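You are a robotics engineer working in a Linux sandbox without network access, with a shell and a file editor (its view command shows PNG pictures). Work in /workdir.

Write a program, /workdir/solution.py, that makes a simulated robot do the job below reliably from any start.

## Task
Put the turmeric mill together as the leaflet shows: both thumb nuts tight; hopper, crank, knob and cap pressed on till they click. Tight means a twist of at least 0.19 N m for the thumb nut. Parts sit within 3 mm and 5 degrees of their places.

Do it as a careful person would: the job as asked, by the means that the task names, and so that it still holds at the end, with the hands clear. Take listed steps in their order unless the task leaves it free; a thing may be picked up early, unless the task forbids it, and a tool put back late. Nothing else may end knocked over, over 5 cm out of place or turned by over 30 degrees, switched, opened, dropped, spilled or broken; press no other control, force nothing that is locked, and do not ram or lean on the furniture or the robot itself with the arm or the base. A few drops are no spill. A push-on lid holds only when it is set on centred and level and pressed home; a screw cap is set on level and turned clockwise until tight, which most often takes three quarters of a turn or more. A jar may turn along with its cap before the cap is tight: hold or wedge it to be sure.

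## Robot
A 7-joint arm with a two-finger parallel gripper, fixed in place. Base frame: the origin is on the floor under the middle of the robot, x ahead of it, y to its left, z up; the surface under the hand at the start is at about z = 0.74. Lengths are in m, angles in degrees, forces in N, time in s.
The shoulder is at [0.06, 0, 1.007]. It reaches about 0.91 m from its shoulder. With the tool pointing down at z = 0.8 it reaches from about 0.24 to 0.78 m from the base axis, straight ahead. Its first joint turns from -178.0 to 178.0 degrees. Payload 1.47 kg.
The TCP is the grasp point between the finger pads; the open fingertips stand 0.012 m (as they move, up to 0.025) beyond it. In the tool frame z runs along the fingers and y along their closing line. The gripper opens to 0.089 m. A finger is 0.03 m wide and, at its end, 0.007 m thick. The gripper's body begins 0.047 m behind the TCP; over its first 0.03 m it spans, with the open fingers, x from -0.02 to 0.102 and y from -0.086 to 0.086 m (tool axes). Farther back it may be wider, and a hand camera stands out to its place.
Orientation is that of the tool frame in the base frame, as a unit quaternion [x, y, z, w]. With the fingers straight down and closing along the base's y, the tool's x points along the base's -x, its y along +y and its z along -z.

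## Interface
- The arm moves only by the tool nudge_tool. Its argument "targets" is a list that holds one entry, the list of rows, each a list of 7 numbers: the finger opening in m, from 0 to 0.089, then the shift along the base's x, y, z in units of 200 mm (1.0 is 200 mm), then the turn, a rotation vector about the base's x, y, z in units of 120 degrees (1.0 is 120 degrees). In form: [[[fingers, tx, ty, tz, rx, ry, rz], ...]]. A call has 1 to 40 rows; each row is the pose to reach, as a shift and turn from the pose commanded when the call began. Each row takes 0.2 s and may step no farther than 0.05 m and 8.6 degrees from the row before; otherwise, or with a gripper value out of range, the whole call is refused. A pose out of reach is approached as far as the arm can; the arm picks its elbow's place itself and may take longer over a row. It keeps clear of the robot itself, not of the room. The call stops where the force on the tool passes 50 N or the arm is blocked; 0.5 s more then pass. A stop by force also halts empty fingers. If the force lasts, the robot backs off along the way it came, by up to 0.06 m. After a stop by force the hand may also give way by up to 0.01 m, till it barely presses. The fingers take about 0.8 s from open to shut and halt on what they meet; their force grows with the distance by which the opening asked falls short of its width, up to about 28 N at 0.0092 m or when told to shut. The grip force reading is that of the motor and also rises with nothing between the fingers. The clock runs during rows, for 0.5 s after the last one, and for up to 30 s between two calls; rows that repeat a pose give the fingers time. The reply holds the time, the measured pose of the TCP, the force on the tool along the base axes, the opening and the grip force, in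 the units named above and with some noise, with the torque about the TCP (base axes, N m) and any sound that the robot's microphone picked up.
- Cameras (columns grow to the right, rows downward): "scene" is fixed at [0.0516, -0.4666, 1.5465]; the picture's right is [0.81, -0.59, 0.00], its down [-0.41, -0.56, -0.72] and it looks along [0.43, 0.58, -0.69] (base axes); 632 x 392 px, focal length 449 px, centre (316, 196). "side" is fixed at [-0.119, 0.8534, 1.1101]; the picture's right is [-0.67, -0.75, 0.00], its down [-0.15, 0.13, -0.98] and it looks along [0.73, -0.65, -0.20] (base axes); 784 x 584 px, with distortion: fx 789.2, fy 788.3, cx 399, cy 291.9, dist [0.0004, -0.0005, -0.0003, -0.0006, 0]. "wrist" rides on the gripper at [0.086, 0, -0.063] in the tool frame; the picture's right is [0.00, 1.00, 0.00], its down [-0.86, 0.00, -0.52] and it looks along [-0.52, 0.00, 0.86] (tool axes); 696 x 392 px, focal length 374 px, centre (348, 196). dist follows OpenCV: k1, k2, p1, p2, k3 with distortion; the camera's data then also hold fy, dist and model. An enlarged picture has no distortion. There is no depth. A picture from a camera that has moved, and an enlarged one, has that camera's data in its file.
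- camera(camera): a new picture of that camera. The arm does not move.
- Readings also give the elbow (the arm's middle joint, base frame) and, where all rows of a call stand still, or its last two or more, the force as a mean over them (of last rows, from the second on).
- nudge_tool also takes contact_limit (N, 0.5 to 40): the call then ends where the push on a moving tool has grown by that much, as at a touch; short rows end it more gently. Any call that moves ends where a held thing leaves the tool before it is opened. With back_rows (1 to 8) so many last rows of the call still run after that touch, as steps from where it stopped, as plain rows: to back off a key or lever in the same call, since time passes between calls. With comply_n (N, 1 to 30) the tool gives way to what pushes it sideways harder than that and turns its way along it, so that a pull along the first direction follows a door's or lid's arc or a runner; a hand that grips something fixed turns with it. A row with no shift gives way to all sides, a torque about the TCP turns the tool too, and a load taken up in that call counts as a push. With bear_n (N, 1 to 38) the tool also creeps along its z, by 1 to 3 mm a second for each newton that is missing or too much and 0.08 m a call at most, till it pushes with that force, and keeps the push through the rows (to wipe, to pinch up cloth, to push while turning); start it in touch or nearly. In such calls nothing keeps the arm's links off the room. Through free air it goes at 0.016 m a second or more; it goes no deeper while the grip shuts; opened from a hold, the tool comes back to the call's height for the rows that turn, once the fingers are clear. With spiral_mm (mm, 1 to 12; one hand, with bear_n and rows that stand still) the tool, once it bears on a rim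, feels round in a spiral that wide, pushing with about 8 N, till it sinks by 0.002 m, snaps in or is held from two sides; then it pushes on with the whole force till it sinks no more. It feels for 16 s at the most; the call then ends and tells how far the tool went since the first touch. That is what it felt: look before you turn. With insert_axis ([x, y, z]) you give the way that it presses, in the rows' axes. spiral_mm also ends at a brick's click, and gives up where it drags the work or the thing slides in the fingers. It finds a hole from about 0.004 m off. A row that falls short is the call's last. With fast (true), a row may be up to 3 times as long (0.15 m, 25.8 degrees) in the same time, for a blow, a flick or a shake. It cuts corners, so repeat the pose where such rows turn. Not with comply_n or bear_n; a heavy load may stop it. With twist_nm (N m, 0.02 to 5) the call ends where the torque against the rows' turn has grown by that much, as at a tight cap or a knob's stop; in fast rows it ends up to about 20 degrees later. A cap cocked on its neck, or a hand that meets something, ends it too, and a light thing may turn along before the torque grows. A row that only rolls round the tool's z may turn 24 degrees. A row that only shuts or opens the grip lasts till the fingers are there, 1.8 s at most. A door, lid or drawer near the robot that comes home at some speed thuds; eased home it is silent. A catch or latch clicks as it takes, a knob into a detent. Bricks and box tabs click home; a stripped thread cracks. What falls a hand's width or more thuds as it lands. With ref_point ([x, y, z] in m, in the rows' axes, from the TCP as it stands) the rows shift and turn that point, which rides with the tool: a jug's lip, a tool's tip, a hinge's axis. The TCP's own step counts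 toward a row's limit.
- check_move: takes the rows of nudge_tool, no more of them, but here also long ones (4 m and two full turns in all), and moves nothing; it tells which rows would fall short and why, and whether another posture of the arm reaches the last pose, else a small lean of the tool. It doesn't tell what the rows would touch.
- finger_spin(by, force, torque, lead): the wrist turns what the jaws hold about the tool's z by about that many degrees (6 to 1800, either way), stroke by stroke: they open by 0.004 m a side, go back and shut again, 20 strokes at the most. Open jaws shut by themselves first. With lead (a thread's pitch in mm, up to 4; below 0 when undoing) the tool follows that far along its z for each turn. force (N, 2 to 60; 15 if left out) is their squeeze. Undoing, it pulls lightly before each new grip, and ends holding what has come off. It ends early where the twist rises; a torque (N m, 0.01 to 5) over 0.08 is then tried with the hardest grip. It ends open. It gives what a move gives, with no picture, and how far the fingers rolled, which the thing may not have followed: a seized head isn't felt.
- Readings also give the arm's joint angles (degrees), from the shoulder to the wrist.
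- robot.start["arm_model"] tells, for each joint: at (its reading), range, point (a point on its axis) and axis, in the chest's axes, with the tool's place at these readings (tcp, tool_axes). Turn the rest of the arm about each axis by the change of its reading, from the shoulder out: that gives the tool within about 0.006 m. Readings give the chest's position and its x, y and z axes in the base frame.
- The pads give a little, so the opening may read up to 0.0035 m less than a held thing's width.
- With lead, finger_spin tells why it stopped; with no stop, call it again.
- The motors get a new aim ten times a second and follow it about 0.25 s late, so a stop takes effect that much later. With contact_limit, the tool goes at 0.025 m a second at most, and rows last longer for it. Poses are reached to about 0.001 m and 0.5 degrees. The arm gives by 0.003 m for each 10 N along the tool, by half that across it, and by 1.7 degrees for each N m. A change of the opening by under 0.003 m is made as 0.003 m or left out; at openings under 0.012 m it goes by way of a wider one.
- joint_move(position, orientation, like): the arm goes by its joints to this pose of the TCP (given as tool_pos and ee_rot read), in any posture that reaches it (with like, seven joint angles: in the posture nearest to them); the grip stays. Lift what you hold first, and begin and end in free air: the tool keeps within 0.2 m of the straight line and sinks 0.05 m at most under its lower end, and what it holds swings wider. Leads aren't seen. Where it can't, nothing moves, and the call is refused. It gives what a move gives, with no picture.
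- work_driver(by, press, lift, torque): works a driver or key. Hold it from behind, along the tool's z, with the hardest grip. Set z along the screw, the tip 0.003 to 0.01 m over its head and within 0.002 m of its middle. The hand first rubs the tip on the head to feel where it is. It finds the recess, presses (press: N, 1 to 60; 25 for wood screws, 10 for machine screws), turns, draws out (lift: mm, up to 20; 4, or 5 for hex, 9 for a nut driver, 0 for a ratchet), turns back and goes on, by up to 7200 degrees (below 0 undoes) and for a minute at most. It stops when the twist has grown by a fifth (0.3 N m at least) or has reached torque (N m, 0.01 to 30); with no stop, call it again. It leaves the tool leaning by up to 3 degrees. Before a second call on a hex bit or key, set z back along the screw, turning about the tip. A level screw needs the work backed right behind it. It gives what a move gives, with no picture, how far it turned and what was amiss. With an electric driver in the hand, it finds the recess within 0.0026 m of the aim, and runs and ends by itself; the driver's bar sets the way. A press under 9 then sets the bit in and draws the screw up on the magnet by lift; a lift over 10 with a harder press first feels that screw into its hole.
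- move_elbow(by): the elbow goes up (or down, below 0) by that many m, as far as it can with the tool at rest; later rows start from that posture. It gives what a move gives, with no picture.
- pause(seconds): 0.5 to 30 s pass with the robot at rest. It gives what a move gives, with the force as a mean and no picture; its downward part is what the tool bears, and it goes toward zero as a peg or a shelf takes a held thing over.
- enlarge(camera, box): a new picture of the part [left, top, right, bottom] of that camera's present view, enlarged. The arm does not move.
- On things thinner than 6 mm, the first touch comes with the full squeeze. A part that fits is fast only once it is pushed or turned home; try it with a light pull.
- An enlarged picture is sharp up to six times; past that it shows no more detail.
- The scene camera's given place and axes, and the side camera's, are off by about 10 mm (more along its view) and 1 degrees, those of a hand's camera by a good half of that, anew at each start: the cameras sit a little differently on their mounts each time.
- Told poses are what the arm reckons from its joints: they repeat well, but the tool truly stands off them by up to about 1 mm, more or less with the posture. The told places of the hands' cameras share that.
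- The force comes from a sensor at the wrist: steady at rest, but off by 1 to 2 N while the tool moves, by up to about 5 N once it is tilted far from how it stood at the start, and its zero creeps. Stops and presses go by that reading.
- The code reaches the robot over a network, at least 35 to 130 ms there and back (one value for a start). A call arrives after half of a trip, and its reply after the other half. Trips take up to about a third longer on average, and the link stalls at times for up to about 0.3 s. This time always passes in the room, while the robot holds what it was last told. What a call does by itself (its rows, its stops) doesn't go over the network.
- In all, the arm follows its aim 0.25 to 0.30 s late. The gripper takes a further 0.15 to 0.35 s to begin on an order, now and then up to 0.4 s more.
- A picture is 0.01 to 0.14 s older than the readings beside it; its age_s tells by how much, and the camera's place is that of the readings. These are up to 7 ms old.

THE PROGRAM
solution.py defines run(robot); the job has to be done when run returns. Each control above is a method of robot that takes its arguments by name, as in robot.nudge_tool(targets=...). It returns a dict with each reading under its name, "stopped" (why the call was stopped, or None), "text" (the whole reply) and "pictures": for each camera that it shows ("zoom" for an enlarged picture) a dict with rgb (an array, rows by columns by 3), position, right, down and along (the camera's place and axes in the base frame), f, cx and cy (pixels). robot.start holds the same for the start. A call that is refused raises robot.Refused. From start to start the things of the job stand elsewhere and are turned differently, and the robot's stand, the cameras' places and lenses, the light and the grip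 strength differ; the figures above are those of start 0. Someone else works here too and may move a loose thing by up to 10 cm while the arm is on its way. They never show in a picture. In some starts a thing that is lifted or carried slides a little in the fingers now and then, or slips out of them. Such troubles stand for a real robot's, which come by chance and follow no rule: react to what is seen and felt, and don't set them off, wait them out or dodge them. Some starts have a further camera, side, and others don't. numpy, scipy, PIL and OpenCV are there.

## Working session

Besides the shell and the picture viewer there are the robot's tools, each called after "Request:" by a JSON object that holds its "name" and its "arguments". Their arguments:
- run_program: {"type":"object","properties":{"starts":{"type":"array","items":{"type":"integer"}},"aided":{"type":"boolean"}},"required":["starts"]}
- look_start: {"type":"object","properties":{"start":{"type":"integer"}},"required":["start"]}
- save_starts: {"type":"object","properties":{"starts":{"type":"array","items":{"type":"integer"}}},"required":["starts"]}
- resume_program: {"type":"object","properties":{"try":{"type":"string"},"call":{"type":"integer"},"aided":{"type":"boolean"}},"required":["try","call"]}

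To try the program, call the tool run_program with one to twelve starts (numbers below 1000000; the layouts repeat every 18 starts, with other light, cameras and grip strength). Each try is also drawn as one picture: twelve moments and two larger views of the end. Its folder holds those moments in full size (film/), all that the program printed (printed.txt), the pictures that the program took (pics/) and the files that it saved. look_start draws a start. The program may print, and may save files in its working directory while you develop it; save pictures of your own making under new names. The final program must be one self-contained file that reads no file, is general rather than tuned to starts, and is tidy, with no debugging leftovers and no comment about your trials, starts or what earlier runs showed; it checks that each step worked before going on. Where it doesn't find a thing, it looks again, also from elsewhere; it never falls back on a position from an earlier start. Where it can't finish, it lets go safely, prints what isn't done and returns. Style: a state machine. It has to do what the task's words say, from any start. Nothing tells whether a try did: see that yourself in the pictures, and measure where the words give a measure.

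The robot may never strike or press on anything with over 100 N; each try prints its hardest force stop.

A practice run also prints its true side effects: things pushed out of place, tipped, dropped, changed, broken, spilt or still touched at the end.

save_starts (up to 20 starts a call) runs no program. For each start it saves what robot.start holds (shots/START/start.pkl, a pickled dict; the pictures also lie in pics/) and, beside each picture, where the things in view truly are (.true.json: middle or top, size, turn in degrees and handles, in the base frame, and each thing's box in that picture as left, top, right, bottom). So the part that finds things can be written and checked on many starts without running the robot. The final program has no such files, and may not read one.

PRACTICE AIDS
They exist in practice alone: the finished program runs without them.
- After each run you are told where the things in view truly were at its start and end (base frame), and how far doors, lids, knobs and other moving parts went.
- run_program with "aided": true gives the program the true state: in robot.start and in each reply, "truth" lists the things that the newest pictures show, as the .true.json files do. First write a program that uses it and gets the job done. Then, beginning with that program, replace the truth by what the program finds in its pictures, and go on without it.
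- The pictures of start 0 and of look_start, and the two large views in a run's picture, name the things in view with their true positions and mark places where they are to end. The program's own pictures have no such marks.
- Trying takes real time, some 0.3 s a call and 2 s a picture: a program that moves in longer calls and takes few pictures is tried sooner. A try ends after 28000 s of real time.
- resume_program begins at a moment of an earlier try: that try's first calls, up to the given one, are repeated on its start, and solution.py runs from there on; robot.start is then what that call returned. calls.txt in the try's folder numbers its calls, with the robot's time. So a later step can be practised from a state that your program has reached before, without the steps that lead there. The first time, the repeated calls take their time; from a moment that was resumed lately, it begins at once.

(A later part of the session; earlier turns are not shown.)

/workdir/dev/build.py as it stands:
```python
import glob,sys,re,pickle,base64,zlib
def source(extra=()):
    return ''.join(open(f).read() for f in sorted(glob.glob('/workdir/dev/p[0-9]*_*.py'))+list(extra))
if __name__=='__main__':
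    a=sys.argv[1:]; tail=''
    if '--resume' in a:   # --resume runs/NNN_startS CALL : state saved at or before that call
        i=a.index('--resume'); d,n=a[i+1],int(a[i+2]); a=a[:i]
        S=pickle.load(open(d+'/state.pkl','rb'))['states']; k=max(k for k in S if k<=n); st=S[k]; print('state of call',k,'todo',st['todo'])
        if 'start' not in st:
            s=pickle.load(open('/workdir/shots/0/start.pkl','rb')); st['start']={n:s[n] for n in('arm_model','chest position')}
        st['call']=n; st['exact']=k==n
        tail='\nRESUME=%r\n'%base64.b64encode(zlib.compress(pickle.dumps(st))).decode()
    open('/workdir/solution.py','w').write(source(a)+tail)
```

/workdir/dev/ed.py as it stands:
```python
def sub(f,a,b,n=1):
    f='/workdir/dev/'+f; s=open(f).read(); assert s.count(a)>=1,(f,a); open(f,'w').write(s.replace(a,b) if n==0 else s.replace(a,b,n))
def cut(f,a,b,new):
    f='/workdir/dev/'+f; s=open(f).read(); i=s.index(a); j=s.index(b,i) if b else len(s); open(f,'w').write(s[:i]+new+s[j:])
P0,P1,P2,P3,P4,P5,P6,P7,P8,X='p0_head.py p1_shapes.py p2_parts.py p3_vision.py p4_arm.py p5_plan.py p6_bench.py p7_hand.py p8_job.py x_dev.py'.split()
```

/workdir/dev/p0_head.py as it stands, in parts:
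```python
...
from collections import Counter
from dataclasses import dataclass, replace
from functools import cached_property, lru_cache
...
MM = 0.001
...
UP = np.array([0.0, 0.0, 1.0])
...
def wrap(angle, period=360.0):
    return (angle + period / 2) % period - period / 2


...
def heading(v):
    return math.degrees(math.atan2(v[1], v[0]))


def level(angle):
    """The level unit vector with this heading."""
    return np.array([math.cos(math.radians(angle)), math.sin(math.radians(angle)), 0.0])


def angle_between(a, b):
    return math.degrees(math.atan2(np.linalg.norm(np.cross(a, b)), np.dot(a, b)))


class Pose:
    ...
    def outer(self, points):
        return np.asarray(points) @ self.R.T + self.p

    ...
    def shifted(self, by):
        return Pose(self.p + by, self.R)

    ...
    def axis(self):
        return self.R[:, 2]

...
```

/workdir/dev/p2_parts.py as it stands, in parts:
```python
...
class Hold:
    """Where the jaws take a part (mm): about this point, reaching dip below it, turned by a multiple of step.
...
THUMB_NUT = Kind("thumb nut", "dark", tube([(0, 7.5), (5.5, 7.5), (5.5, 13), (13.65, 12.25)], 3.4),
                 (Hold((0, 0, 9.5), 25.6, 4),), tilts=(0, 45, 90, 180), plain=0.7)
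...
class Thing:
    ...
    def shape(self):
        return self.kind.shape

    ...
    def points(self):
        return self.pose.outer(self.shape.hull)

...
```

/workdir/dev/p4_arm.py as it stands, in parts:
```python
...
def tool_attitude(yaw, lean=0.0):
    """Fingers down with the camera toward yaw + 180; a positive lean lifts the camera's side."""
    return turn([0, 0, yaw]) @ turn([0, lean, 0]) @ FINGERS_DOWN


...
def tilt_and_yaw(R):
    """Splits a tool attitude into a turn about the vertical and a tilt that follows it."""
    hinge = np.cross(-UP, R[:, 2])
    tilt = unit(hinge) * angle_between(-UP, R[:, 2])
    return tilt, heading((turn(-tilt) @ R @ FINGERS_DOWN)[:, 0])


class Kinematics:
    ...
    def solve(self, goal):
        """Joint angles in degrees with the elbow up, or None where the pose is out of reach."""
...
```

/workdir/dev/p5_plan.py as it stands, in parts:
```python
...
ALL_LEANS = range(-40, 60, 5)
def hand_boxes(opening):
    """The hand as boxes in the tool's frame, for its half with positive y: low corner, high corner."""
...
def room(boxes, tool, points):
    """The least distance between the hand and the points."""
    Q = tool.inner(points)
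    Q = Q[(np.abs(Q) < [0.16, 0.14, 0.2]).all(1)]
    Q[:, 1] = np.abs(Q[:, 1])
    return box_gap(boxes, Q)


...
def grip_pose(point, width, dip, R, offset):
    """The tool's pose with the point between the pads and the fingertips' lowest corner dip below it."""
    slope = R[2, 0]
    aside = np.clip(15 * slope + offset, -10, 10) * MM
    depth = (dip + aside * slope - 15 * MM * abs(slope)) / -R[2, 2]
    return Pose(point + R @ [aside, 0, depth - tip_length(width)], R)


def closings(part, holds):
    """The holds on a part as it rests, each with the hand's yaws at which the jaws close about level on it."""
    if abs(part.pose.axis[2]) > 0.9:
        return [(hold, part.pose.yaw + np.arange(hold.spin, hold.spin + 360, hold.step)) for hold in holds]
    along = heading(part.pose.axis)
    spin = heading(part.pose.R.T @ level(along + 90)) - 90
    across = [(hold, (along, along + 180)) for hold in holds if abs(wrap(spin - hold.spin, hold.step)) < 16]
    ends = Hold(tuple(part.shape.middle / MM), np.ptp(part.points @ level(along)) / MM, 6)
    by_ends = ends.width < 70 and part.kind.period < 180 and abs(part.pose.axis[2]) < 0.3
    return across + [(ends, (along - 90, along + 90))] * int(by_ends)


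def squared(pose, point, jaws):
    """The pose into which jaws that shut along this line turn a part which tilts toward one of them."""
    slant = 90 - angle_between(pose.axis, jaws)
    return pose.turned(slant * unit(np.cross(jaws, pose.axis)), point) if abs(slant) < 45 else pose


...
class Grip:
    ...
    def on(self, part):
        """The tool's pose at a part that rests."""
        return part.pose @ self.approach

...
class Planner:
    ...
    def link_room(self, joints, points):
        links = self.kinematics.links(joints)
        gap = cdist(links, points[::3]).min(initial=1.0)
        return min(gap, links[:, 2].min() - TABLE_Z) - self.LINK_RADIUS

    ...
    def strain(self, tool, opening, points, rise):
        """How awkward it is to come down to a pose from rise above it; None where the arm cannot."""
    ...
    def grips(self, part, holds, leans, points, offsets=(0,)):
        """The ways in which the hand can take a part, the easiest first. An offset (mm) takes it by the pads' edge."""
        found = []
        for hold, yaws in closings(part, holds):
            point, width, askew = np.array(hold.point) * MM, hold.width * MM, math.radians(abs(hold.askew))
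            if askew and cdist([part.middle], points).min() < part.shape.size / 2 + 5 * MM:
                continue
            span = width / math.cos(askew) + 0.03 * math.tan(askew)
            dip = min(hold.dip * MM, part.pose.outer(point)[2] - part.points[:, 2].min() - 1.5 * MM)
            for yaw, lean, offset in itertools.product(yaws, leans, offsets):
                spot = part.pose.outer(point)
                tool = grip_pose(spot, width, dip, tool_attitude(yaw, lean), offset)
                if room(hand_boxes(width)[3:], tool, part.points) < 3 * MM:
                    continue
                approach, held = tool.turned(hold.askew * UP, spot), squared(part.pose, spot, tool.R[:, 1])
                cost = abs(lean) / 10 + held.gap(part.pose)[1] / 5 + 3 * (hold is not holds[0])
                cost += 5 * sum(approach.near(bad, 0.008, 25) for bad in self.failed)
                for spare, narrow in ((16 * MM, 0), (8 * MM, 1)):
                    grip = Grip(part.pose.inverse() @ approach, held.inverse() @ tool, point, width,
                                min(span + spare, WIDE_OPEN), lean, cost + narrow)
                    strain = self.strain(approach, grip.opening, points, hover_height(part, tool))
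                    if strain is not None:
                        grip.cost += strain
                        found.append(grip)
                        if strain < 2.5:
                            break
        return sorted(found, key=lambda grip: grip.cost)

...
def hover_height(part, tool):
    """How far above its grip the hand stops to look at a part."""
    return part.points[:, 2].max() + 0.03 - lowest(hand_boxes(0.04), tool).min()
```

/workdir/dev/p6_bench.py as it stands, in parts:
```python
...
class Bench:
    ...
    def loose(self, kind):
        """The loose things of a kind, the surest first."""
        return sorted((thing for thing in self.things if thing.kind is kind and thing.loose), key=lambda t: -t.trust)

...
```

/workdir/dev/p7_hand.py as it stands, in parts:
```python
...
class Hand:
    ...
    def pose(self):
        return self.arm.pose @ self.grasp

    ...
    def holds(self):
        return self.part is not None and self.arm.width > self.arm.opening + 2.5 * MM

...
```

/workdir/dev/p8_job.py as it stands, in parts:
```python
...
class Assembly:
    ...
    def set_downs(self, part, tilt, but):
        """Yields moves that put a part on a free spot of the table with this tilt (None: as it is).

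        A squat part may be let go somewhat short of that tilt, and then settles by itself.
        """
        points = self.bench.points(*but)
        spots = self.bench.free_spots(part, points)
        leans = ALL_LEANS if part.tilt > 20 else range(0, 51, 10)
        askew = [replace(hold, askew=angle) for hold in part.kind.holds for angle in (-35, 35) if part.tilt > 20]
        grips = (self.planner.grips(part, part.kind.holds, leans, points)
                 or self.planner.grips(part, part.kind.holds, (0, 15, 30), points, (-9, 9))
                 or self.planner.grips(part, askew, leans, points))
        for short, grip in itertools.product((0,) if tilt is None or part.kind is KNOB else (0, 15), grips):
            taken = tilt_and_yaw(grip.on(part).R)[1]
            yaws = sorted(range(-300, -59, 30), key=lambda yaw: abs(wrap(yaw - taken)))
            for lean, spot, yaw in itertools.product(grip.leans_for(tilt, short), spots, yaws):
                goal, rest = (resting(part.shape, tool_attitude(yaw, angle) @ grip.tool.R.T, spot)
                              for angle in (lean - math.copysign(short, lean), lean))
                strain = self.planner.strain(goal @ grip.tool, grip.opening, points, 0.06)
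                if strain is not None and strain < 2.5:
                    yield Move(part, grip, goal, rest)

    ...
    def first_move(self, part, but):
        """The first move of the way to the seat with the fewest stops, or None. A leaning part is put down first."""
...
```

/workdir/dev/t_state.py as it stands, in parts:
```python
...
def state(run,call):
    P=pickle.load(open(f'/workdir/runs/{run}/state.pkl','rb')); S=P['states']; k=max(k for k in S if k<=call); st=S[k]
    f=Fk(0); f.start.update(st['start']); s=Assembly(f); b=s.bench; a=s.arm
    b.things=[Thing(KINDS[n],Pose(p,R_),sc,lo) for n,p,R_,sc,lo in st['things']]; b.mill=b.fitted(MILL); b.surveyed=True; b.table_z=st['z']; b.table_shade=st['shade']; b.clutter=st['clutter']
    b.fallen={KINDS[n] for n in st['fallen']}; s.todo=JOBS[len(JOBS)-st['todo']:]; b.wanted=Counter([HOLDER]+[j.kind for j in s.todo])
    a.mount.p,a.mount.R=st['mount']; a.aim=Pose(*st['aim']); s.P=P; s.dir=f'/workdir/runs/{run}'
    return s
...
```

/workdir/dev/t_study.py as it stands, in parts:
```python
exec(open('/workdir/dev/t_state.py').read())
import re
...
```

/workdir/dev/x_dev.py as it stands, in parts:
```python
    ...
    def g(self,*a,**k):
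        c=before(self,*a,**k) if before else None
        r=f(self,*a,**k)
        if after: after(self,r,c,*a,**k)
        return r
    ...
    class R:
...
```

```bash
cd /workdir && cat > dev/t_a.py <<'E'
exec(open('/workdir/dev/t_state.py').read())
s=state('032_start9',559); b=s.bench; pl=s.planner
part=b.loose(THUMB_NUT)[0]; part.studied=True; P=b.points(part)
for ang in (-35,35,-50,50):
    h=[replace(THUMB_NUT.holds[0],askew=ang)]
    print(ang,[(g.lean,round(g.cost,1)) for g in pl.grips(part,h,ALL_LEANS,P)],[(g.lean,round(g.cost,1)) for g in pl.grips(part,h,ALL_LEANS,P[:1])])
for t in b.things: print(t.kind.name,cdist([part.middle],t.points).min().round(3))
print(cdist([part.middle],b.clutter).min())
spot=part.pose.outer([0,0,.0095])
for yaw in range(0,360,15):
    r=[]
    for lean in range(0,56,10):
        tool=grip_pose(spot,.0256,.004,tool_attitude(yaw,lean),0); j=pl.kinematics.solve(tool); a=pl.kinematics.solve(tool.shifted(.05*UP))
        r.append('-' if j is None else 'a' if a is None else 'r' if room(hand_boxes(.04),tool,P)<.002 else 'l' if pl.link_room(j,P)<.01 else 'OK')
    print(yaw,r)
E
python3 dev/t_a.py
```

```text
-35 [] [(5, np.float64(1.3)), (-5, np.float64(1.7)), (10, np.float64(1.8)), (-10, np.float64(2.2)), (15, np.float64(2.3)), (-15, np.float64(2.7)), (20, np.float64(2.9)), (-20, np.float64(3.1)), (25, np.float64(3.4)), (-25, np.float64(3.6)), (30, np.float64(4.0)), (-30, np.float64(4.0)), (-35, np.float64(4.5)), (35, np.float64(4.5)), (-40, np.float64(4.9)), (40, np.float64(5.1)), (45, np.float64(5.6)), (50, np.float64(6.2)), (55, np.float64(6.7))]
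35 [] [(5, np.float64(1.3)), (-5, np.float64(1.7)), (10, np.float64(1.8)), (-10, np.float64(2.2)), (15, np.float64(2.4)), (-15, np.float64(2.6)), (20, np.float64(2.9)), (-20, np.float64(3.1)), (25, np.float64(3.5)), (-25, np.float64(3.5)), (-30, np.float64(4.0)), (30, np.float64(4.0)), (-35, np.float64(4.5)), (35, np.float64(4.5)), (-40, np.float64(4.9)), (40, np.float64(5.1)), (45, np.float64(5.6)), (50, np.float64(6.2)), (55, np.float64(6.7))]
-50 [] [(5, np.float64(1.1)), (10, np.float64(1.7)), (-5, np.float64(1.9)), (15, np.float64(2.2)), (-10, np.float64(2.3)), (20, np.float64(2.7)), (-15, np.float64(2.8)), (-20, np.float64(3.3)), (25, np.float64(3.3)), (-25, np.float64(3.7)), (30, np.float64(3.9)), (-30, np.float64(4.1)), (35, np.float64(4.4)), (-35, np.float64(4.6)), (-40, np.float64(5.0)), (40, np.float64(5.0)), (45, np.float64(5.6)), (50, np.float64(6.2)), (55, np.float64(6.7))]
50 [] [(5, np.float64(1.2)), (10, np.float64(1.7)), (-5, np.float64(1.8)), (-10, np.float64(2.3)), (15, np.float64(2.3)), (-15, np.float64(2.7)), (20, np.float64(2.8)), (-20, np.float64(3.2)), (25, np.float64(3.4)), (-25, np.float64(3.6)), (30, np.float64(3.9)), (-30, np.float64(4.1)), (35, np.float64(4.5)), (-35, np.float64(4.5)), (-40, np.float64(4.9)), (40, np.float64(5.1)), (45, np.float64(5.6)), (50, np.float64(6.2)), (55, np.float64(6.7))]
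mill 0.103
leaflet 0.018
ring burr 0.162
scoop 0.132
spindle 0.173
spacer 0.173
cone burr 0.174
auger 0.189
hopper 0.159
bridge 0.186
bush 0.206
thumb nut 0.198
spindle holder 0.196
knob 0.52
crank 0.354
fineness ring 0.368
cap 0.467
thumb nut 0.008
0.21575096521321283
0 ['-', '-', '-', '-', '-', '-']
15 ['-', '-', '-', '-', '-', '-']
30 ['-', '-', '-', '-', '-', '-']
45 ['-', '-', '-', '-', '-', '-']
60 ['-', '-', '-', '-', '-', '-']
75 ['-', '-', '-', '-', '-', '-']
90 ['-', '-', '-', '-', '-', '-']
105 ['-', '-', '-', '-', '-', '-']
120 ['-', 'r', 'r', 'r', 'r', 'r']
135 ['-', 'r', 'r', 'r', 'r', 'OK']
150 ['-', 'r', 'r', 'OK', 'OK', 'OK']
165 ['-', 'r', 'OK', 'OK', 'l', 'l']
180 ['-', 'r', 'OK', 'l', 'r', 'r']
195 ['-', 'r', 'r', 'l', '-', 'r']
210 ['-', 'r', 'r', 'l', 'r', 'r']
225 ['-', 'r', 'r', 'r', 'r', 'r']
240 ['-', 'r', 'r', 'r', 'r', 'r']
255 ['-', 'r', 'r', 'r', 'r', 'r']
270 ['-', 'r', 'r', 'r', 'r', 'r']
285 ['-', '-', '-', '-', '-', '-']
300 ['-', '-', '-', '-', '-', '-']
315 ['-', '-', '-', '-', '-', '-']
330 ['-', '-', '-', '-', '-', '-']
345 ['-', '-', '-', '-', '-', '-']
```

```bash
cd /workdir && cat > /tmp/e.py <<'E'
exec(open('/workdir/dev/ed.py').read())
sub(P0,"from dataclasses import dataclass, replace","from dataclasses import dataclass")
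sub(P8,"""        askew = [replace(hold, askew=angle) for hold in part.kind.holds for angle in (-35, 35) if part.tilt > 20]
""","")
sub(P8,"or self.planner.grips(part, askew, leans, points))","or self.planner.grips(part, (), leans[::2], points))")
cut(P5,"def closings(","def squared(",'''def spanning(part, yaw):
    """The hold across a part's middle for a hand with this yaw."""
    return Hold(tuple(part.shape.middle / MM), np.ptp(part.points @ level(yaw + 90)) / MM, 6)


def closings(part, holds):
    """The holds on a part as it rests, each with the hand's yaws at which the jaws close about level on it.

    Given no holds, the jaws take a lying part roughly, from any side.
    """
    if abs(part.pose.axis[2]) > 0.9:
        return [(hold, part.pose.yaw + np.arange(hold.spin, hold.spin + 360, hold.step)) for hold in holds]
    if not holds:
        return [(spanning(part, yaw), (yaw, yaw + 180)) for yaw in range(0, 180, 15) if spanning(part, yaw).width < 45]
    along = heading(part.pose.axis)
    spin = heading(part.pose.R.T @ level(along + 90)) - 90
    across = [(hold, (along, along + 180)) for hold in holds if abs(wrap(spin - hold.spin, hold.step)) < 16]
    ends = spanning(part, along + 90)
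    by_ends = ends.width < 70 and part.kind.period < 180 and abs(part.pose.axis[2]) < 0.3
    return across + [(ends, (along - 90, along + 90))] * int(by_ends)


''')
sub(P5,"3 * (hold is not holds[0])","3 * (hold is not part.kind.holds[0])")
E
python3 /tmp/e.py && python3 dev/build.py && cat > dev/t_a.py <<'E'
exec(open('/workdir/dev/t_state.py').read())
for run,call,kind in (('032_start9',559,THUMB_NUT),):
    s=state(run,call); b=s.bench; pl=s.planner
    part=b.loose(kind)[0]; part.studied=True; t=time.time()
    m=s.first_move(part,[part]); g=m.grip; tool=g.on(part); rise=hover_height(part,tool)
    print(g.lean,g.opening,g.width,rise,tilt_and_yaw(tool.R)[1],pl.strain(tool,g.opening,b.points(part),rise),pl.strain(tool,g.opening,b.points(part),rise-.015),m.goal.p,angle_between(m.rest.axis,UP),time.time()-t)
E
python3 dev/t_a.py; python3 dev/build.py dev/x_dev.py --resume runs/032_start9 547; grep -n "^ *547\|^54[5-9]" runs/032_start9/calls.txt | cut -c1-150
```

```text
-20 0.03962163151411409 0.02362163151411409 0.04841717965318504 -6.400675799103524e-15 3.7830756170704514 3.7830756170704514 [0.59888892 0.2398696  0.7397458 ] 0.04868156734973374 1.190147876739502
state of call 547 todo 5
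545:545 1034.5 s joint_move
546:546 1035.5 s nudge_tool
547:547 1035.6 s enlarge
548:548 1043.7 s nudge_tool
549:549 1044.8 s nudge_tool
```

Request:
{"name": "resume_program", "arguments": {"try": "032_start9", "call": 547}}

```text
start 9: the program ran to its end; ended at 1566 s after 261 calls; force stops 0; side effects: none; picture: runs/033_start9/film.png
truly, at the start (base frame, m): catch scoop middle [0.531, 0.39, 0.757], turned 42.0 degrees; six-sided ring burr middle [0.579, 0.568, 0.757], turned 111.0 degrees; mill spindle middle [0.691, 0.378, 0.808], turned -63.0 degrees; brass spacer middle [0.494, 0.296, 0.746], turned 11.0 degrees; cone burr middle [0.486, 0.209, 0.753], turned 86.0 degrees; feed auger middle [0.67, 0.172, 0.75], turned 172.0 degrees; bearing bridge middle [0.759, -0.136, 0.745], turned -100.0 degrees; flanged bush middle [0.554, -0.127, 0.749], turned 70.0 degrees; fineness ring middle [0.391, 0.073, 0.745], turned 73.0 degrees; brass hopper middle [0.724, -0.323, 0.762], turned -177.0 degrees; thumb nut middle [0.707, 0.093, 0.747], turned -123.0 degrees; thumb nut middle [0.657, -0.147, 0.747], turned 94.0 degrees; mill crank middle [0.484, 0.109, 0.752], turned 137.0 degrees; crank knob middle [0.599, -0.348, 0.753], turned -11.0 degrees; red spindle cap middle [0.575, -0.277, 0.747], turned 39.0 degrees; lemon scent wick middle [0.538, -0.45, 0.758], turned -90.0 degrees
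truly, at the end (base frame, m): catch scoop middle [0.598, 0.075, 0.767], turned -90.0 degrees; six-sided ring burr middle [0.618, 0.075, 0.819], turned -30.0 degrees; mill spindle middle [0.618, 0.075, 0.861], turned -4.0 degrees; brass spacer middle [0.618, 0.075, 0.814], turned 53.0 degrees; cone burr middle [0.618, 0.075, 0.833], turned 112.0 degrees; feed auger middle [0.618, 0.075, 0.857], turned -145.0 degrees; bearing bridge middle [0.618, 0.075, 0.879], turned 90.0 degrees; flanged bush middle [0.619, 0.074, 0.884], turned -112.0 degrees; fineness ring middle [0.619, 0.074, 0.898], turned 151.0 degrees; brass hopper middle [0.618, 0.075, 0.842], turned -57.0 degrees; thumb nut middle [0.618, 0.025, 0.891], turned -170.0 degrees; thumb nut middle [0.618, 0.125, 0.891], turned -178.0 degrees; mill crank middle [0.619, 0.042, 0.916], turned -90.0 degrees; crank knob middle [0.618, 0.008, 0.931], turned 180.0 degrees; red spindle cap middle [0.619, 0.074, 0.924], turned 159.0 degrees
! 1050 thumb nut the fingers met something beside the thumb nut
The mill is put together.
```

```bash
cd /workdir && head -40 runs/033_start9/log.txt | cut -c1-190; awk 'length>125{print FILENAME": "FNR": "length}' dev/p*.py
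```

```text
== pick thumb nut #548 t 1035.6 [0.77, 0.154, 0.745] tilt 45 lean -20 cost 17.75 [0.6  0.24 0.74]
  found [-0.15  0.26 -0.17] [-0.   0.  -0.4] 0.73 s001
   #556 nudge_ 5 t 1050.4 [-84.7 154.4  12.5] F [-3.2 -1.5  2.7] w 39.6  
!! recover the fingers met something beside the thumb nut #556 1050.4 [-84.7 154.4  12.5]
  study thumb nut #565 [0.769, 0.159, 0.75] tilt 45 -> 45  0.57 s002
== pick thumb nut #565 t 1063.7 [0.769, 0.154, 0.745] tilt 45 lean 50 cost 18.37 [0.6  0.24 0.74]
  found [-0.21  0.46 -0.09] [-0.   0.  -3.4] 0.67 s003
   #572 nudge_ 5 t 1077.2 [-79.9 157.1  17.3] F [-1.6 -1.   0.5] w 41.2  
  set_down thumb nut #574 t 1080.3
  route 1 13 z 72 cpu 0.04
  inhand [0.09 0.25 0.1 ] [0. 0. 0.] 0.45 [-164.5  -20.5   14.9] s004
   #577 nudge_ 2 t 1085.7 [-165.1  -20.9    2.4] F [-1.1 -1.  -0.8] w 22.8 stopped in row 5: the force on the tool changed by as much a 
  study thumb nut #588 [0.598, 0.24, 0.75] tilt 0 -> 45  0.44 s005
== pick thumb nut #588 t 1101.1 [0.596, 0.236, 0.745] tilt 45 lean 0 cost 0.65 [0.6  0.24 0.74]
  found [ 0.22  0.59 -0.04] [0.  0.  0.4] 0.73 s006
   #595 nudge_ 5 t 1113.6 [-168.1  -20.2    9.3] F [-1.1 -0.9 -0.6] w 41.2  
  set_down thumb nut #597 t 1116.7
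  route 2 23 z 104 cpu 0.12
  inhand [-0.01  0.17  0.  ] [-0. -0. -0.] 0.82 [-164.1  -20.8   15.2] s007
   #600 nudge_ 2 t 1123.7 [-164.7  -20.7    5. ] F [-1.9 -1.4  0.2] w 24.0 stopped in row 5: the force on the tool changed by as much a 
  study thumb nut #611 [0.597, 0.239, 0.747] tilt 0 -> 0  0.47 s008
== pick thumb nut #611 t 1139.3 [0.597, 0.239, 0.74] tilt 0 lean 0 cost 0.45 seat
  found [-0.08 -0.09 -0.2 ] [0. 0. 0.] 0.83 s009
   #618 nudge_ 5 t 1150.8 [-164.5  -22.3    6.7] F [-0.3 -0.9 -0.7] w 41.2  
  lower_in thumb nut #620 t 1153.9
  route 2 27 z 71 cpu 0.11
  inhand [-0.23  0.24 -0.  ] [ 0.   0.2 -0. ] 0.85 [ 50.3   0.1 172.2] s010
  sight [ 49.56   0.01 157.92] [0.62] s011
   #625 nudge_ 6 t 1162.9 [ 49.6  -0.  149.8] F [-0.6 -1.6 -0.2] w 25.6 stopped in row 4: the force on the tool changed by as much a 
  tighten thumb nut #625 t 1162.9
   #626 finger t 1229.0 [ 49.7  -0.4 147.3] F [-0.8 -0.9 -0.6] w 38.4  {'fingers rolled': 1150.0}
   #627 finger t 1290.4 [ 50.   -1.  145.2] F [-0.5 -0.8 -0.6] w 38.8  {'fingers rolled': 900.0}
   #628 finger t 1315.2 [ 50.6  -0.3 144.7] F [-1.3 -1.2 -0.8] w 37.2 the twist at the wrist rose to the torque asked for {'fingers rolled': 122.0}
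  measure thumb nut 1 [ 0.35 -0.36  0.  ] [-0.3 -0.   0. ] 0.84 s012
== pick fineness ring #634 t 1321.4 [0.393, 0.072, 0.74] tilt 0 lean 0 cost 1.2 seat
  found [0.27 0.01 0.03] [0. 0. 0.] 0.53 s013
   #641 nudge_ 5 t 1330.5 [   3.1 -226.5    4. ] F [-0.8 -1.1 -0.6] w 51.2  
  lower_in fineness ring #643 t 1333.4
  route 1 31 z 67 cpu 0.1
  inhand [-0.29  0.29 -0.  ] [0.  0.1 0. ] 0.77 [  0.7  24.  213.5] s014
```

```bash
cd /workdir && cat dev/p1_shapes.py; sed -n 76,200p dev/p4_arm.py
```

```text
# ---------------------------------------------------------------- shapes (given in mm)

class Turned:
    """A round piece: (z, radius) pairs from the bottom up. A cut takes material away.

    Above its foot, the rims of a smooth piece show only where they are its outline.
    """

    def __init__(self, profile, at=(0, 0), cut=False, smooth=False):
        self.z, self.r = np.array(profile, float).T * MM
        self.at, self.cut, self.smooth = np.array([*at, 0.0]) * MM, cut, smooth
        self.low = self.at + [-self.r.max(), -self.r.max(), self.z[0]]
        self.high = self.at + [self.r.max(), self.r.max(), self.z[-1]]

    def depth(self, P):
        z = P[..., 2]
        side = np.interp(z, self.z, self.r) - np.hypot(P[..., 0] - self.at[0], P[..., 1] - self.at[1])
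        return np.minimum(side, np.minimum(z - self.z[0], self.z[-1] - z))

    def ring(self, z, r, step):
        a = np.linspace(0, 2 * np.pi, max(10, int(2 * np.pi * r / step)), endpoint=False)
        out = np.c_[np.cos(a), np.sin(a), 0 * a]
        return self.at + z * UP + r * out, np.cross(UP, out)

    def hull(self, step):
        between = np.arange(self.z[0] + 2 * step, self.z[-1] - step, 2 * step)
        rings = [*zip(self.z, self.r), *zip(between, np.interp(between, self.z, self.r))]
        return np.vstack([self.ring(z, r, step)[0] for z, r in rings])

    def edges(self, eye, step):
        e = eye - self.at
        faces = np.c_[np.diff(self.z, append=self.z[-1]), -np.diff(self.r, append=0)]
        for k, (z, r) in enumerate(zip(self.z, self.r)):
            P, T = self.ring(z, r, step)
            sight = np.c_[np.cross(T, UP) @ e - r, np.full(len(P), e[2] - z)]
            shown = (sight @ faces[k - 1]) * (sight @ faces[k]) < 0 if self.smooth and k else slice(None)
            yield P[shown], T[shown]
        if self.cut:
            return
        for z0, r0, z1, r1 in zip(self.z, self.r, self.z[1:], self.r[1:]):
            if z1 - z0 < 1.2 * MM:
                continue
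            cosine = (r0 + (r1 - r0) / (z1 - z0) * (e[2] - z0)) / (math.hypot(e[0], e[1]) + 1e-9)
            if abs(cosine) < 1:
                for side in (-1, 1):
                    out = level(heading(e) + side * math.degrees(math.acos(cosine)))
                    yield line_points(self.at + z0 * UP + r0 * out, self.at + z1 * UP + r1 * out, step)


class Prism:
    """A convex outline, its corners anticlockwise, drawn up from z0 to z1."""

    def __init__(self, corners, z0, z1, cut=False):
        self.corners = np.c_[np.array(corners, float) * MM, np.zeros(len(corners))]
        self.z0, self.z1, self.cut = z0 * MM, z1 * MM, cut
        self.normals = unit(np.cross(np.roll(self.corners, -1, 0) - self.corners, UP))
        self.offsets = (self.normals * self.corners).sum(1)
        self.low, self.high = self.corners.min(0) + self.z0 * UP, self.corners.max(0) + self.z1 * UP

    def depth(self, P):
        depth = np.minimum(P[..., 2] - self.z0, self.z1 - P[..., 2])
        for normal, offset in zip(self.normals, self.offsets):
            depth = np.minimum(depth, offset - P[..., 0] * normal[0] - P[..., 1] * normal[1])
        return depth

    def hull(self, step):
        return np.vstack([points for points, _ in self.edges(None, step)])

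    def edges(self, eye, step):
        for a, b in zip(self.corners, np.roll(self.corners, -1, 0)):
            yield line_points(a + self.z0 * UP, b + self.z0 * UP, step)
            yield line_points(a + self.z1 * UP, b + self.z1 * UP, step)
            yield line_points(a + self.z0 * UP, a + self.z1 * UP, step)


class Block:
    """A box with rounded edges, which show only where they are its outline."""

    cut = False

    def __init__(self, x0, x1, y0, y1, z0, z1, radius):
        self.hull = box(x0, x1, y0, y1, z0, z1).hull
        self.low, self.high, self.radius = np.array([x0, y0, z0]) * MM, np.array([x1, y1, z1]) * MM, radius * MM
        self.middle, self.core = (self.low + self.high) / 2, (self.high - self.low) / 2 - self.radius

    def depth(self, P):
        beyond = np.abs(P - self.middle) - self.core
        return self.radius - np.linalg.norm(np.maximum(beyond, 0), axis=-1) - np.minimum(beyond.max(-1), 0)

    def edges(self, eye, step):
        for along, sides in itertools.product(np.eye(3), itertools.product((-1, 1), repeat=2)):
            corner = sides[0] * np.roll(along, 1) + sides[1] * np.roll(along, 2)
            middle = self.middle + corner * self.core
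            out = unit(np.cross(along, eye - middle))
            out *= np.sign(out @ corner)
            if (out * corner >= 0).all():
                middle = middle + self.radius * out
                yield line_points(middle - along * self.core, middle + along * self.core, step)


def line_points(a, b, step):
    count = max(1, round(np.linalg.norm(b - a) / step))
    share = (np.arange(count)[:, None] + 0.5) / count
    return a + share * (b - a), np.tile(unit(b - a), (count, 1))


def box(x0, x1, y0, y1, z0, z1, cut=False):
    return Prism([(x0, y0), (x1, y0), (x1, y1), (x0, y1)], z0, z1, cut)


def hexagon(flats, z0, z1, cut=False):
    return Prism([flats / math.sqrt(3) * level(30 + 60 * k)[:2] for k in range(6)], z0, z1, cut)


def bore(radius, z0, z1, at=(0, 0)):
    return Turned([(z0, radius), (z1, radius)], at, cut=True)


class Shape:
    """A solid made of pieces."""

    def __init__(self, *pieces):
        self.pieces = pieces
        self.low = np.min([piece.low for piece in pieces], 0)
        self.high = np.max([piece.high for piece in pieces], 0)
        self.middle = (self.low + self.high) / 2
        self.size = float((self.high - self.low).max())
        self.lumps = [piece.hull(4 * MM) for piece in pieces if not piece.cut]
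        self.hull = np.vstack(self.lumps)

    def contains(self, P, margin):
        """Which points lie deeper in the material than margin (or near it, if that is negative)."""
        P = np.asarray(P)
        found = np.zeros(P.shape[:-1], bool)
        near = ((P > self.low + min(margin, 0)) & (P < self.high - min(margin, 0))).all(-1)
        Q = P[near]
        inside = np.zeros(len(Q), bool)
        for piece in self.pieces:
            if not piece.cut:
                inside |= piece.depth(Q) > margin
        for piece in self.pieces:
            if piece.cut:
                inside &= piece.depth(Q) < -margin
        found[near] = inside
        return found

    def hides(self, P, eye):
        """Which points the solid hides from the eye."""
        rays = unit(eye - P)
        with np.errstate(divide="ignore", invalid="ignore"):
            ends = np.stack([(self.low - P) / rays, (self.high - P) / rays])
        first = np.maximum(np.nanmax(ends.min(0), 1), 0.3 * MM)
        last = np.nanmin(ends.max(0), 1)
        through = np.flatnonzero(last > first)
        share = np.linspace(0, 1, 48) ** 1.6
        along = first[through, None] + (last - first)[through, None] * share
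        hidden = np.zeros(len(P), bool)
        hidden[through] = self.contains(P[through, None] + along[..., None] * rays[through, None], 0.1 * MM).any(1)
        return hidden

    def edges(self, eye, step):
        """Points on the edges that the eye sees, and the edges' directions."""
        parts = [edge for piece in self.pieces for edge in piece.edges(eye, step)]
        P, T = np.vstack([p for p, _ in parts]), np.vstack([t for _, t in parts])
        seen = ~self.hides(P, eye)
        return P[seen], T[seen]

    @lru_cache(maxsize=None)
    def sketch(self, bearing, slant):
        """A few of the edge points that are seen from this direction."""
        way = math.sin(math.radians(slant)) * level(bearing) + math.cos(math.radians(slant)) * UP
        P, T = self.edges(self.middle + 0.35 * way, self.size / 16)
        chosen = np.linspace(0, len(P) - 1, min(len(P), 90)).astype(int)
        return P[chosen], T[chosen]

class Arm:
    """Moves and pictures. Rows count from the pose last commanded, which is kept as aim."""

    def __init__(self, robot):
        self.robot = robot
        self.reading = robot.start
        self.opening = WIDE_OPEN
        self.kinematics = Kinematics(robot.start)
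        self.mount = Pose()
        self.offsets = []
        self.sounds = ""
        self.lens = self.view(robot.start["pictures"]["wrist"])
        self.aim = self.pose

    @property
    def read_pose(self):
        return Pose(self.reading["tool_pos"], Rotation.from_quat(self.reading["ee_rot"]).as_matrix())

    @property
    def pose(self):
        """The tool's pose, without the steady offset between its reading and the camera's."""
        offset = np.median(self.offsets, 0)
        return self.read_pose.shifted(offset[:3]).turned(offset[3:])

    @property
    def joints(self):
        return np.array(self.reading["joint angles"])

    @property
    def width(self):
        return self.reading["grip_width"]

    @property
    def force(self):
        return np.array(self.reading["wrist_force"])

    @property
    def hand_camera(self):
        """The camera's pose in the tool's frame."""
        return TOLD_CAMERA @ self.mount

    def call(self, control, aim=None, **arguments):
        """Runs a control that should end at aim. Returns why it stopped, if it did."""
        self.reading = getattr(self.robot, control)(**arguments)
        self.sounds += self.reading.get("heard") or ""
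        stopped = self.reading["stopped"]
        give = (4 + 0.9 * np.linalg.norm(self.force)) * MM
        self.aim = self.pose if aim is None or stopped or self.pose.gap(aim)[0] > give else aim
        return stopped

    def send(self, poses, **options):
        """Runs through the poses, one a row."""
        for first in range(0, len(poses), 40):
            batch, origin = poses[first:first + 40], self.aim
            rows = [[self.opening, *(pose.p - origin.p) / 0.2, *turn_vector(pose.R @ origin.R.T) / 120] for pose in batch]
            aim = None if "bear_n" in options else batch[-1]
            if self.call("nudge_tool", aim, targets=[np.array(rows).tolist()], **options) or self.aim is not aim:
                break
        return self.reading["stopped"]

    def line(self, goal, step=0.03, rest=1, **options):
        """Goes straight to a pose."""
        return self.send(straight(self.aim, goal, step) + [goal] * rest, **options)

    def shift(self, by, **options):
        return self.line(self.aim.shifted(by), **options)

    def stand(self, rows=2, **options):
        return self.send([self.aim] * rows, **options)

    def set_opening(self, opening):
        self.opening = float(np.clip(opening, 0.0, WIDE_OPEN))
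        self.stand(2)

    def swing(self, goal, joints):
        """Goes to a pose by the joints, in free air. Where that is refused, rows follow the same way."""
        offset = np.median(self.offsets, 0)
        told = goal.shifted(-offset[:3]).turned(-offset[3:])
        try:
            return self.call("joint_move", goal, position=told.p.tolist(), like=joints.tolist(),
                             orientation=Rotation.from_matrix(told.R).as_quat().tolist())
        except self.robot.Refused:
            marks = [self.kinematics.forward(q)[0] for q in np.radians(np.linspace(self.joints, joints, 12)[1:-1])]
            return self.send([pose for a, b in zip([self.aim, *marks], [*marks, goal]) for pose in straight(a, b, 0.03)])

    def view(self, picture):
        view, read = View(picture, self.mount, self.width), self.read_pose
        self.offsets.append(np.r_[view.tool.p - read.p, turn_vector(view.tool.R @ read.R.T)])
        return view

    def look(self, point=None, span=None):
        """A picture from the hand; with a point, enlarged so that it is span high there."""
        if point is not None:
            Q = (self.pose @ self.hand_camera).inner(point)
            half = max(self.lens.f * span / Q[2] / 2, self.lens.extent[1] / 12) * self.lens.extent / self.lens.extent[1]
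            if half[1] < 0.45 * self.lens.extent[1]:
                middle = np.clip(self.lens.centre + self.lens.f * Q[:2] / Q[2], half, self.lens.extent - half)
                frame = [int(round(edge)) for edge in (*(middle - half), *(middle + half))]
                return self.view(self.robot.enlarge(camera="wrist", box=frame)["pictures"]["zoom"])
        return self.view(self.robot.camera(camera="wrist")["pictures"]["wrist"])

    def facing(self, point, distance, R, row=0.0):
        """The tool pose from which the camera sees a point; row is its angle below the picture's middle."""
        sight = distance * np.array([0, math.sin(math.radians(row)), math.cos(math.radians(row))])
        return Pose(point - R @ self.hand_camera.outer(sight), R)


def straight(start, goal, step):
    distance, angle = start.gap(goal)
    count = max(1, math.ceil(distance / step), math.ceil(angle / 8))
    return [start.towards(goal, k / count) for k in range(1, count + 1)]
```

```bash
cd /workdir && cat dev/p3_vision.py
```

```text
# ---------------------------------------------------------------- seeing

WIDE_OPEN = 0.089
TOLD_CAMERA = Pose([0.0862, 0, -0.0632], turn([0, -31.13, 0]) @ turn([0, 0, 90]))


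class View:
    """A picture with its camera. The camera's x is right, its y down, its z ahead."""

    def __init__(self, picture, mount, opening=WIDE_OPEN):
        axes = np.array([picture["right"], picture["down"], picture["along"]]).T
        self.told = Pose(picture["position"], Rotation.from_matrix(axes).as_matrix())
        self.mount = mount
        self.f, self.centre = picture["f"], np.array([picture["cx"], picture["cy"]]) - 0.5
        self.rgb = np.ascontiguousarray(picture["rgb"])
        self.extent = np.array(self.rgb.shape[1::-1])
        self.tones = cv2.GaussianBlur(np.log(self.rgb.astype(np.float32) + 20), (0, 0), 0.8)
        self.tool = self.told @ TOLD_CAMERA.inverse()
        self.opening = opening

    @property
    def camera(self):
        return self.told @ self.mount

    @cached_property
    def fingers(self):
        return finger_shape(self.opening), self.tool

    def project(self, P):
        Q = self.camera.inner(P)
        return self.centre + self.f * Q[..., :2] / np.maximum(Q[..., 2:], 1e-3)

    def rays(self, pixels):
        Q = (np.asarray(pixels, float) - self.centre) / self.f
        return np.concatenate([Q, np.ones_like(Q[..., :1])], -1) @ self.camera.R.T

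    def at_height(self, pixels, z):
        rays, eye = self.rays(pixels), self.camera.p
        return eye + rays * (z - eye[2]) / np.minimum(rays[..., 2:], -1e-3)

    def pixel_size(self, point):
        return max(self.camera.inner(point)[2], 0.02) / self.f

    def shows(self, pixels, margin=2):
        return ((pixels > margin) & (pixels < self.extent - 1 - margin)).all(-1)

    def sample(self, image, pixels):
        pixels = np.asarray(pixels, np.float32)
        flat = pixels.reshape(len(pixels), -1, 2)
        values = cv2.remap(image, flat, None, cv2.INTER_LINEAR, borderMode=cv2.BORDER_REPLICATE)
        return values.reshape(pixels.shape[:-1] + image.shape[2:])

    def silhouette(self, shape, pose):
        mask = np.zeros(self.extent[::-1], np.uint8)
        for lump in shape.lumps:
            points = pose.outer(lump)
            pixels = self.project(points[self.camera.inner(points)[:, 2] > 0.02])
            if len(pixels) > 2:
                cv2.fillConvexPoly(mask, cv2.convexHull(np.int32(pixels * 8)), 1, shift=3)
        return mask


class Outline:
    """The edges of a shape that one view should show."""

    NOISE = 0.012
    CLEAR = 0.03

    def __init__(self, view, shape, pose, screens=(), count=60):
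        self.view = view
        eye = view.camera.p
        self.pixel = view.pixel_size(pose.outer(shape.middle))
        P, T = shape.edges(pose.inner(eye), max(shape.size / count, 2.5 * self.pixel))
        seen = view.shows(view.project(pose.outer(P)), 3)
        for screen, place in (view.fingers, *screens):
            seen &= ~screen.hides(place.inner(pose.outer(P)), place.inner(eye))
        self.P, self.T, self.share = P[seen], T[seen], seen.mean()

    def pixels(self, pose):
        """Where the edge points fall, and the directions across the edges."""
        pixels = self.view.project(pose.outer(self.P))
        along = unit(self.view.project(pose.outer(self.P + 0.1 * MM * self.T)) - pixels)
        return pixels, along[:, ::-1] * [-1, 1]

    def match(self, pose, reach):
        """The likeliest edge within reach pixels of each point: its offset, normal and strength."""
        pixels, across = self.pixels(pose)
        span = int(reach) + 1
        line = pixels[:, None] + np.arange(-span - 2, span + 3)[:, None] * across[:, None]
        beside = across[:, None, ::-1] * [-1, 1]
        tones = sum(self.view.sample(self.view.tones, line + k * beside) for k in (-1.5, 0, 1.5)) / 3
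        slope = np.linalg.norm(tones[:, 2:] - tones[:, :-2], axis=2) / 2
        steps = np.arange(-span, span + 1)
        left, mid, right = slope[:, :-2], slope[:, 1:-1], slope[:, 2:]
        strength = np.where((mid > left) & (mid >= right), np.clip(mid - self.NOISE, 0, None), 0)
        strength = strength / (strength + self.CLEAR)
        best = (strength * np.exp(-2 * (steps / reach) ** 2)).argmax(1)
        pick = np.arange(len(best)), best
        bend = np.minimum(left[pick] - 2 * mid[pick] + right[pick], -1e-9)
        return steps[best] + np.clip(0.5 * (left[pick] - right[pick]) / bend, -0.5, 0.5), across, strength[pick]

    def equations(self, pose, pivot, reach):
        """How far (mm) each point is from its edge, and how shifting and turning the shape or the camera acts on that."""
        reach = max(reach * MM / self.pixel, 2.0)
        offset, across, strength = self.match(pose, reach)
        X, camera = pose.outer(self.P), self.view.camera
        Q = camera.inner(X)
        pull = np.c_[across, -(across * Q[:, :2]).sum(1) / Q[:, 2]]
        push = pull @ camera.R.T
        degree = math.radians(1) / MM
        J = np.c_[push, np.cross(X - pivot, push) * degree, -pull, -np.cross(Q, pull) * degree]
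        size = Q[:, 2] / self.view.f / MM
        return J, offset * size, strength / (0.4 + size) ** 2, reach * size / 2.5

    def support(self, pose):
        """For each point, how plainly the picture has an edge there (0 to 1)."""
        reach = max(0.7 * MM / self.pixel, 2.0)
        offset, _, strength = self.match(pose, reach)
        return np.minimum(1.5 * strength, 1) * np.exp(-3 * (offset / reach) ** 2)

    def firmness(self, pose):
        """The support without that of edges which merely cross the outline."""
        offset = self.match(pose, max(0.7 * MM / self.pixel, 2.0))[0]
        step = np.linalg.norm(np.gradient(self.pixels(pose)[0], axis=0), axis=1)
        return self.support(pose) * np.exp(-(4 * np.gradient(offset) / np.clip(step, 1, 5)) ** 2)


def fit(views, shape, pose, slack, reaches=(3, 2, 1.2, 0.7, 0.5), screens=(), pivot=None, axes=None, mount=None):
    """Draws a shape onto the edges in the views. Returns its pose and the share of its edges that is seen.

    slack tells how far it may be off: three shifts (mm) and three turns (degrees) along the axes.
    A given mount is the camera's, and is put right as well.
    """
    pivot = shape.middle if pivot is None else pivot
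    axes = np.eye(3) if axes is None else axes
    slack = np.r_[slack, (10, 10, 10, 1, 1, 1) if mount else np.zeros(6)]
    ways = np.kron(np.diag([1, 1, 0, 0]), axes) + np.kron(np.diag([0, 0, 1, 1]), np.eye(3))
    ways = (ways * slack)[:, slack > 0]
    gone = np.zeros(ways.shape[1])
    drawn_at = None
    for reach in reaches:
        if drawn_at is None or mount or not pose.near(drawn_at, 0.8 * MM, 2):
            outlines = [Outline(view, shape, pose, screens) for view in views]
            outlines, drawn_at = [outline for outline in outlines if len(outline.P) > 5], pose
        if not outlines:
            return pose, 0.0
        rows = [outline.equations(pose, pose.outer(pivot), reach) for outline in outlines]
        J, miss, weight, scale = (np.concatenate(column) for column in zip(*rows))
        J, x = J @ ways, np.zeros(len(gone))
        for _ in range(5):
            w = weight / (1 + ((J @ x - miss) / scale) ** 2) ** 2
            x = np.linalg.solve(J.T @ (w[:, None] * J) + np.eye(len(x)), J.T @ (w * miss) - gone)
        gone += x
        step = ways @ x
        pose = pose.turned(step[3:6], pose.outer(pivot)).shifted(step[:3] * MM)
        if mount:
            mount.p, mount.R = mount.outer(step[6:9] * MM), mount.R @ turn(step[9:])
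    return pose, float(np.concatenate([outline.support(pose) for outline in outlines]).mean())


def explained(view, shape, pose, screens):
    """The share of the picture's edges within a shape's silhouette that the shape accounts for."""
    outline = Outline(view, shape, pose, screens, count=200)
    drawn = np.zeros(view.extent[::-1], np.uint8)
    columns, rows = np.int32(np.round(outline.pixels(pose)[0])).T
    drawn[rows, columns] = 1
    tones = blurred(view.tones, 1.5)
    slope = np.sqrt(sum(cv2.Sobel(tones, -1, *way, scale=1 / 8) ** 2 for way in ((1, 0), (0, 1))).sum(2))
    edges = ramp(slope, 0.022, 0.05) * view.silhouette(shape, pose)
    for screen in (view.fingers, *screens):
        edges *= 1 - view.silhouette(*screen)
    return float(((edges * widened(drawn, max(4, MM / outline.pixel))).sum() + 1) / (edges.sum() + 1))


def likeness(views, shape, pose, screens):
    """How well a shape and close pictures of a thing agree, both ways round (0 to 1)."""
    outlines = [Outline(view, shape, pose, screens) for view in views]
    if min(len(outline.P) for outline in outlines) < 12:
        return 0.0
    firmness = min(outline.firmness(pose).mean() for outline in outlines)
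    return float(firmness * np.mean([explained(view, shape, pose, screens) for view in views]) ** 0.5)


# A hue is the pair log(red / green), log(blue / green), less the table's: its angle, spread and least size.
HUES = {"red": (-3, 22, 0.45), "orange": (-45, 16, 0.55), "wood": (-56, 14, 0.24),
        "brass": (-75, 12, 0.33), "green": (196, 25, 0.18)}


def shades(view):
    return cv2.GaussianBlur(np.log(view.rgb.astype(np.float32) + 8), (0, 0), 0.8)


def ramp(value, none, full):
    return np.clip((value - none) / (full - none), 0, 1)


def blurred(image, sigma):
    return cv2.GaussianBlur(image, (0, 0), sigma)


def widened(mask, radius):
    return cv2.dilate(mask, cv2.getStructuringElement(cv2.MORPH_ELLIPSE, (2 * int(radius) + 1,) * 2))


class Finder:
    """Searches one view for shapes that rest on the table: by colour first, then by their edges."""

    GRID = 36

    def __init__(self, view, table_shade, table_z, screens=()):
        self.view, self.table_z, self.screens = view, table_z, screens
        self.pixel = view.pixel_size(view.at_height(view.centre, table_z))
        self.free = np.ones(view.extent[::-1], np.float32)
        for shape, pose in (view.fingers, *screens):
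            self.free[widened(view.silhouette(shape, pose), 1 + 2 * MM / self.pixel) > 0] = 0
        red, green, blue = cv2.split(shades(view) - table_shade.astype(np.float32))
        self.strength, self.hue = cv2.cartToPolar(red - green, blue - green, angleInDegrees=True)
        light = (red + green + blue) / 3
        self.contrast = light - self.surroundings(np.where(self.free > 0, light, 0))

    def surroundings(self, image):
        """The median over a hand's width about each pixel."""
        small = cv2.resize(image, None, fx=self.pixel / 0.005, fy=self.pixel / 0.005, interpolation=cv2.INTER_AREA)
        small = cv2.medianBlur(np.uint8(np.clip(small * 64 + 160, 0, 255)), 21)
        return cv2.resize((np.float32(small) - 160) / 64, image.shape[::-1])

    @lru_cache(maxsize=16)
    def colour(self, name):
        """For each pixel, how well it suits a colour (0 to 1)."""
        if name in HUES:
            angle, spread, least = HUES[name]
            suits = np.exp(-0.5 * (wrap(self.hue - angle) / spread) ** 4) * ramp(self.strength, 0.75 * least, 1.15 * least)
        elif name == "dark":
            suits = ramp(self.strength, 0.24, 0.14) * ramp(self.contrast, -0.3, -0.6)
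        else:
            detail = np.abs(self.contrast - blurred(self.contrast, 2 * MM / self.pixel))
            suits = ramp(self.strength, 0.26, 0.16) * ramp(blurred(detail, 3 * MM / self.pixel), 0.012, 0.05)
            suits *= ramp(self.contrast, -1.0, -0.7)
        return np.float32(suits * self.free)

    def seeds(self, colour, size):
        """Pixels about which a thing of this colour and size may lie."""
        amount = blurred(self.colour(colour), size / 6 / self.pixel)
        span = 2 * int(size / 2.5 / self.pixel) + 1
        rows, columns = np.nonzero((amount == cv2.dilate(amount, np.ones((span, span)))) & (amount > 0.15))
        seeds = []
        for k in np.argsort(-amount[rows, columns]):
            pixel = np.array([columns[k], rows[k]], float)
            if all(np.abs(pixel - other).max() > span / 2 for other in seeds):
                seeds.append(pixel)
        return seeds

    def patch(self, pixel, size, colour):
        """A coarse view about a pixel, with the edge strength in eight directions and the colour."""
        view, half = self.view, int(1.4 * self.GRID)
        scale = min(1.0, self.GRID * view.pixel_size(view.at_height(pixel, self.table_z)) / size)
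        patch = copy.copy(view)
        patch.f, patch.centre = view.f * scale, (view.centre - pixel) * scale + half
        patch.extent = np.array([2 * half + 1] * 2)
        span = round(patch.extent[0] / scale)
        corner = np.array([[1, 0, (span - 1) / 2 - pixel[0]], [0, 1, (span - 1) / 2 - pixel[1]]])
        tones, colour, free = (cv2.resize(cv2.warpAffine(layer, corner, (span, span)), tuple(patch.extent),
                                          interpolation=cv2.INTER_AREA)
                               for layer in (view.tones, self.colour(colour), self.free))
        gx, gy = (cv2.Sobel(tones, -1, *way, scale=1 / 8) for way in ((1, 0), (0, 1)))
        slopes = np.array([np.linalg.norm(gx * way[0] + gy * way[1], axis=2) for way in map(level, np.arange(8) * 22.5)])
        slopes = np.clip(slopes - np.roll(slopes, 4, 0) - Outline.NOISE, 0, None) * (cv2.erode(free, None) > 0.9)
        edges = np.array([blurred(cv2.dilate(layer / (layer + 0.05), None), 0.8) for layer in np.float32(slopes)])
        return patch, edges, colour

    def slide(self, patch, edges, colour, shape, pose, reach):
        """Slides a shape over a patch. Returns the best score and the pose that has it."""
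        middle = pose.outer(shape.middle)
        way = pose.inner(patch.camera.p) - shape.middle
        P, T = shape.sketch(15 * round(heading(way) / 15), 10 * round(angle_between(way, UP) / 10))
        pixels = patch.project(pose.outer(P))
        along = patch.project(pose.outer(P + MM * T)) - pixels
        layer = np.round(np.arctan2(along[:, 0], -along[:, 1]) / np.pi * 8).astype(int) % 8
        column, row = np.clip(np.round(pixels).astype(int) - reach, 0, patch.extent - 2 * reach - 1).T
        windows = np.lib.stride_tricks.sliding_window_view(edges, (2 * reach + 1,) * 2, (1, 2))
        inside = patch.silhouette(shape, pose)[reach:-reach, reach:-reach]
        rim = widened(inside, 4) - widened(inside, 1)
        kernel = np.float32(inside / max(inside.sum(), 1) - 0.7 * rim / max(rim.sum(), 1))
        score = windows[layer, row, column].mean(0) * (0.2 + cv2.matchTemplate(colour, kernel, cv2.TM_CCORR))
        best = np.array(np.unravel_index(score.argmax(), score.shape))[::-1] - reach
        return score.max(), pose.shifted(patch.at_height(patch.project(middle) + best, middle[2]) - middle)

    def suit(self, shape, pose, colour):
        """How well the colour fills a shape's silhouette and ends at its rim."""
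        inside = self.view.silhouette(shape, pose)
        gap = 1 + 1.5 * MM / self.pixel
        rim = widened(inside, 3 * gap) - widened(inside, gap)
        shares = [(self.colour(colour) * mask).sum() / max((self.free * mask).sum(), 1) for mask in (inside, rim)]
        return float(ramp(shares[0], 0, 0.6) * (1 - 0.7 * shares[1]))

    def search(self, shape, colour, stance, yaws, within):
        """Yields (score, pose) for each place where the shape may stand in its stance."""
        height = self.table_z + stance.outer(shape.middle)[2]
        for seed in self.seeds(colour, shape.size):
            spot = self.view.at_height(seed, height)
            if not within(spot):
                continue
            patch = self.patch(seed, shape.size, colour)
            poses = [upright([0, 0, self.table_z], yaw) @ stance for yaw in yaws]
            poses = [pose.shifted(spot - pose.outer(shape.middle)) for pose in poses]
            tries = sorted((self.slide(*patch, shape, pose, self.GRID // 2) for pose in poses), key=lambda t: -t[0])
            tries = [self.slide(*patch, shape, pose, 4) for _, pose in tries[:6]]
            score, pose = max(tries, key=lambda t: t[0])
            if score > 0.12:
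                yield self.judge(shape, colour, pose, len(yaws) > 1)

    def judge(self, shape, colour, pose, turns):
        """Fits a shape that is roughly in place. Returns its score and pose."""
        reach = max(shape.size / self.GRID * 1.5, 2.5 * self.pixel) / MM
        pose, support = fit([self.view], shape, pose, (5, 5, 0, 0, 0, 10 * turns),
                            reach * np.array([1, 0.7, 0.4, 0.2]), self.screens)
        seen = min(1.0, 1.25 * Outline(self.view, shape, pose, self.screens).share)
        return support * seen * self.suit(shape, pose, colour), pose
```

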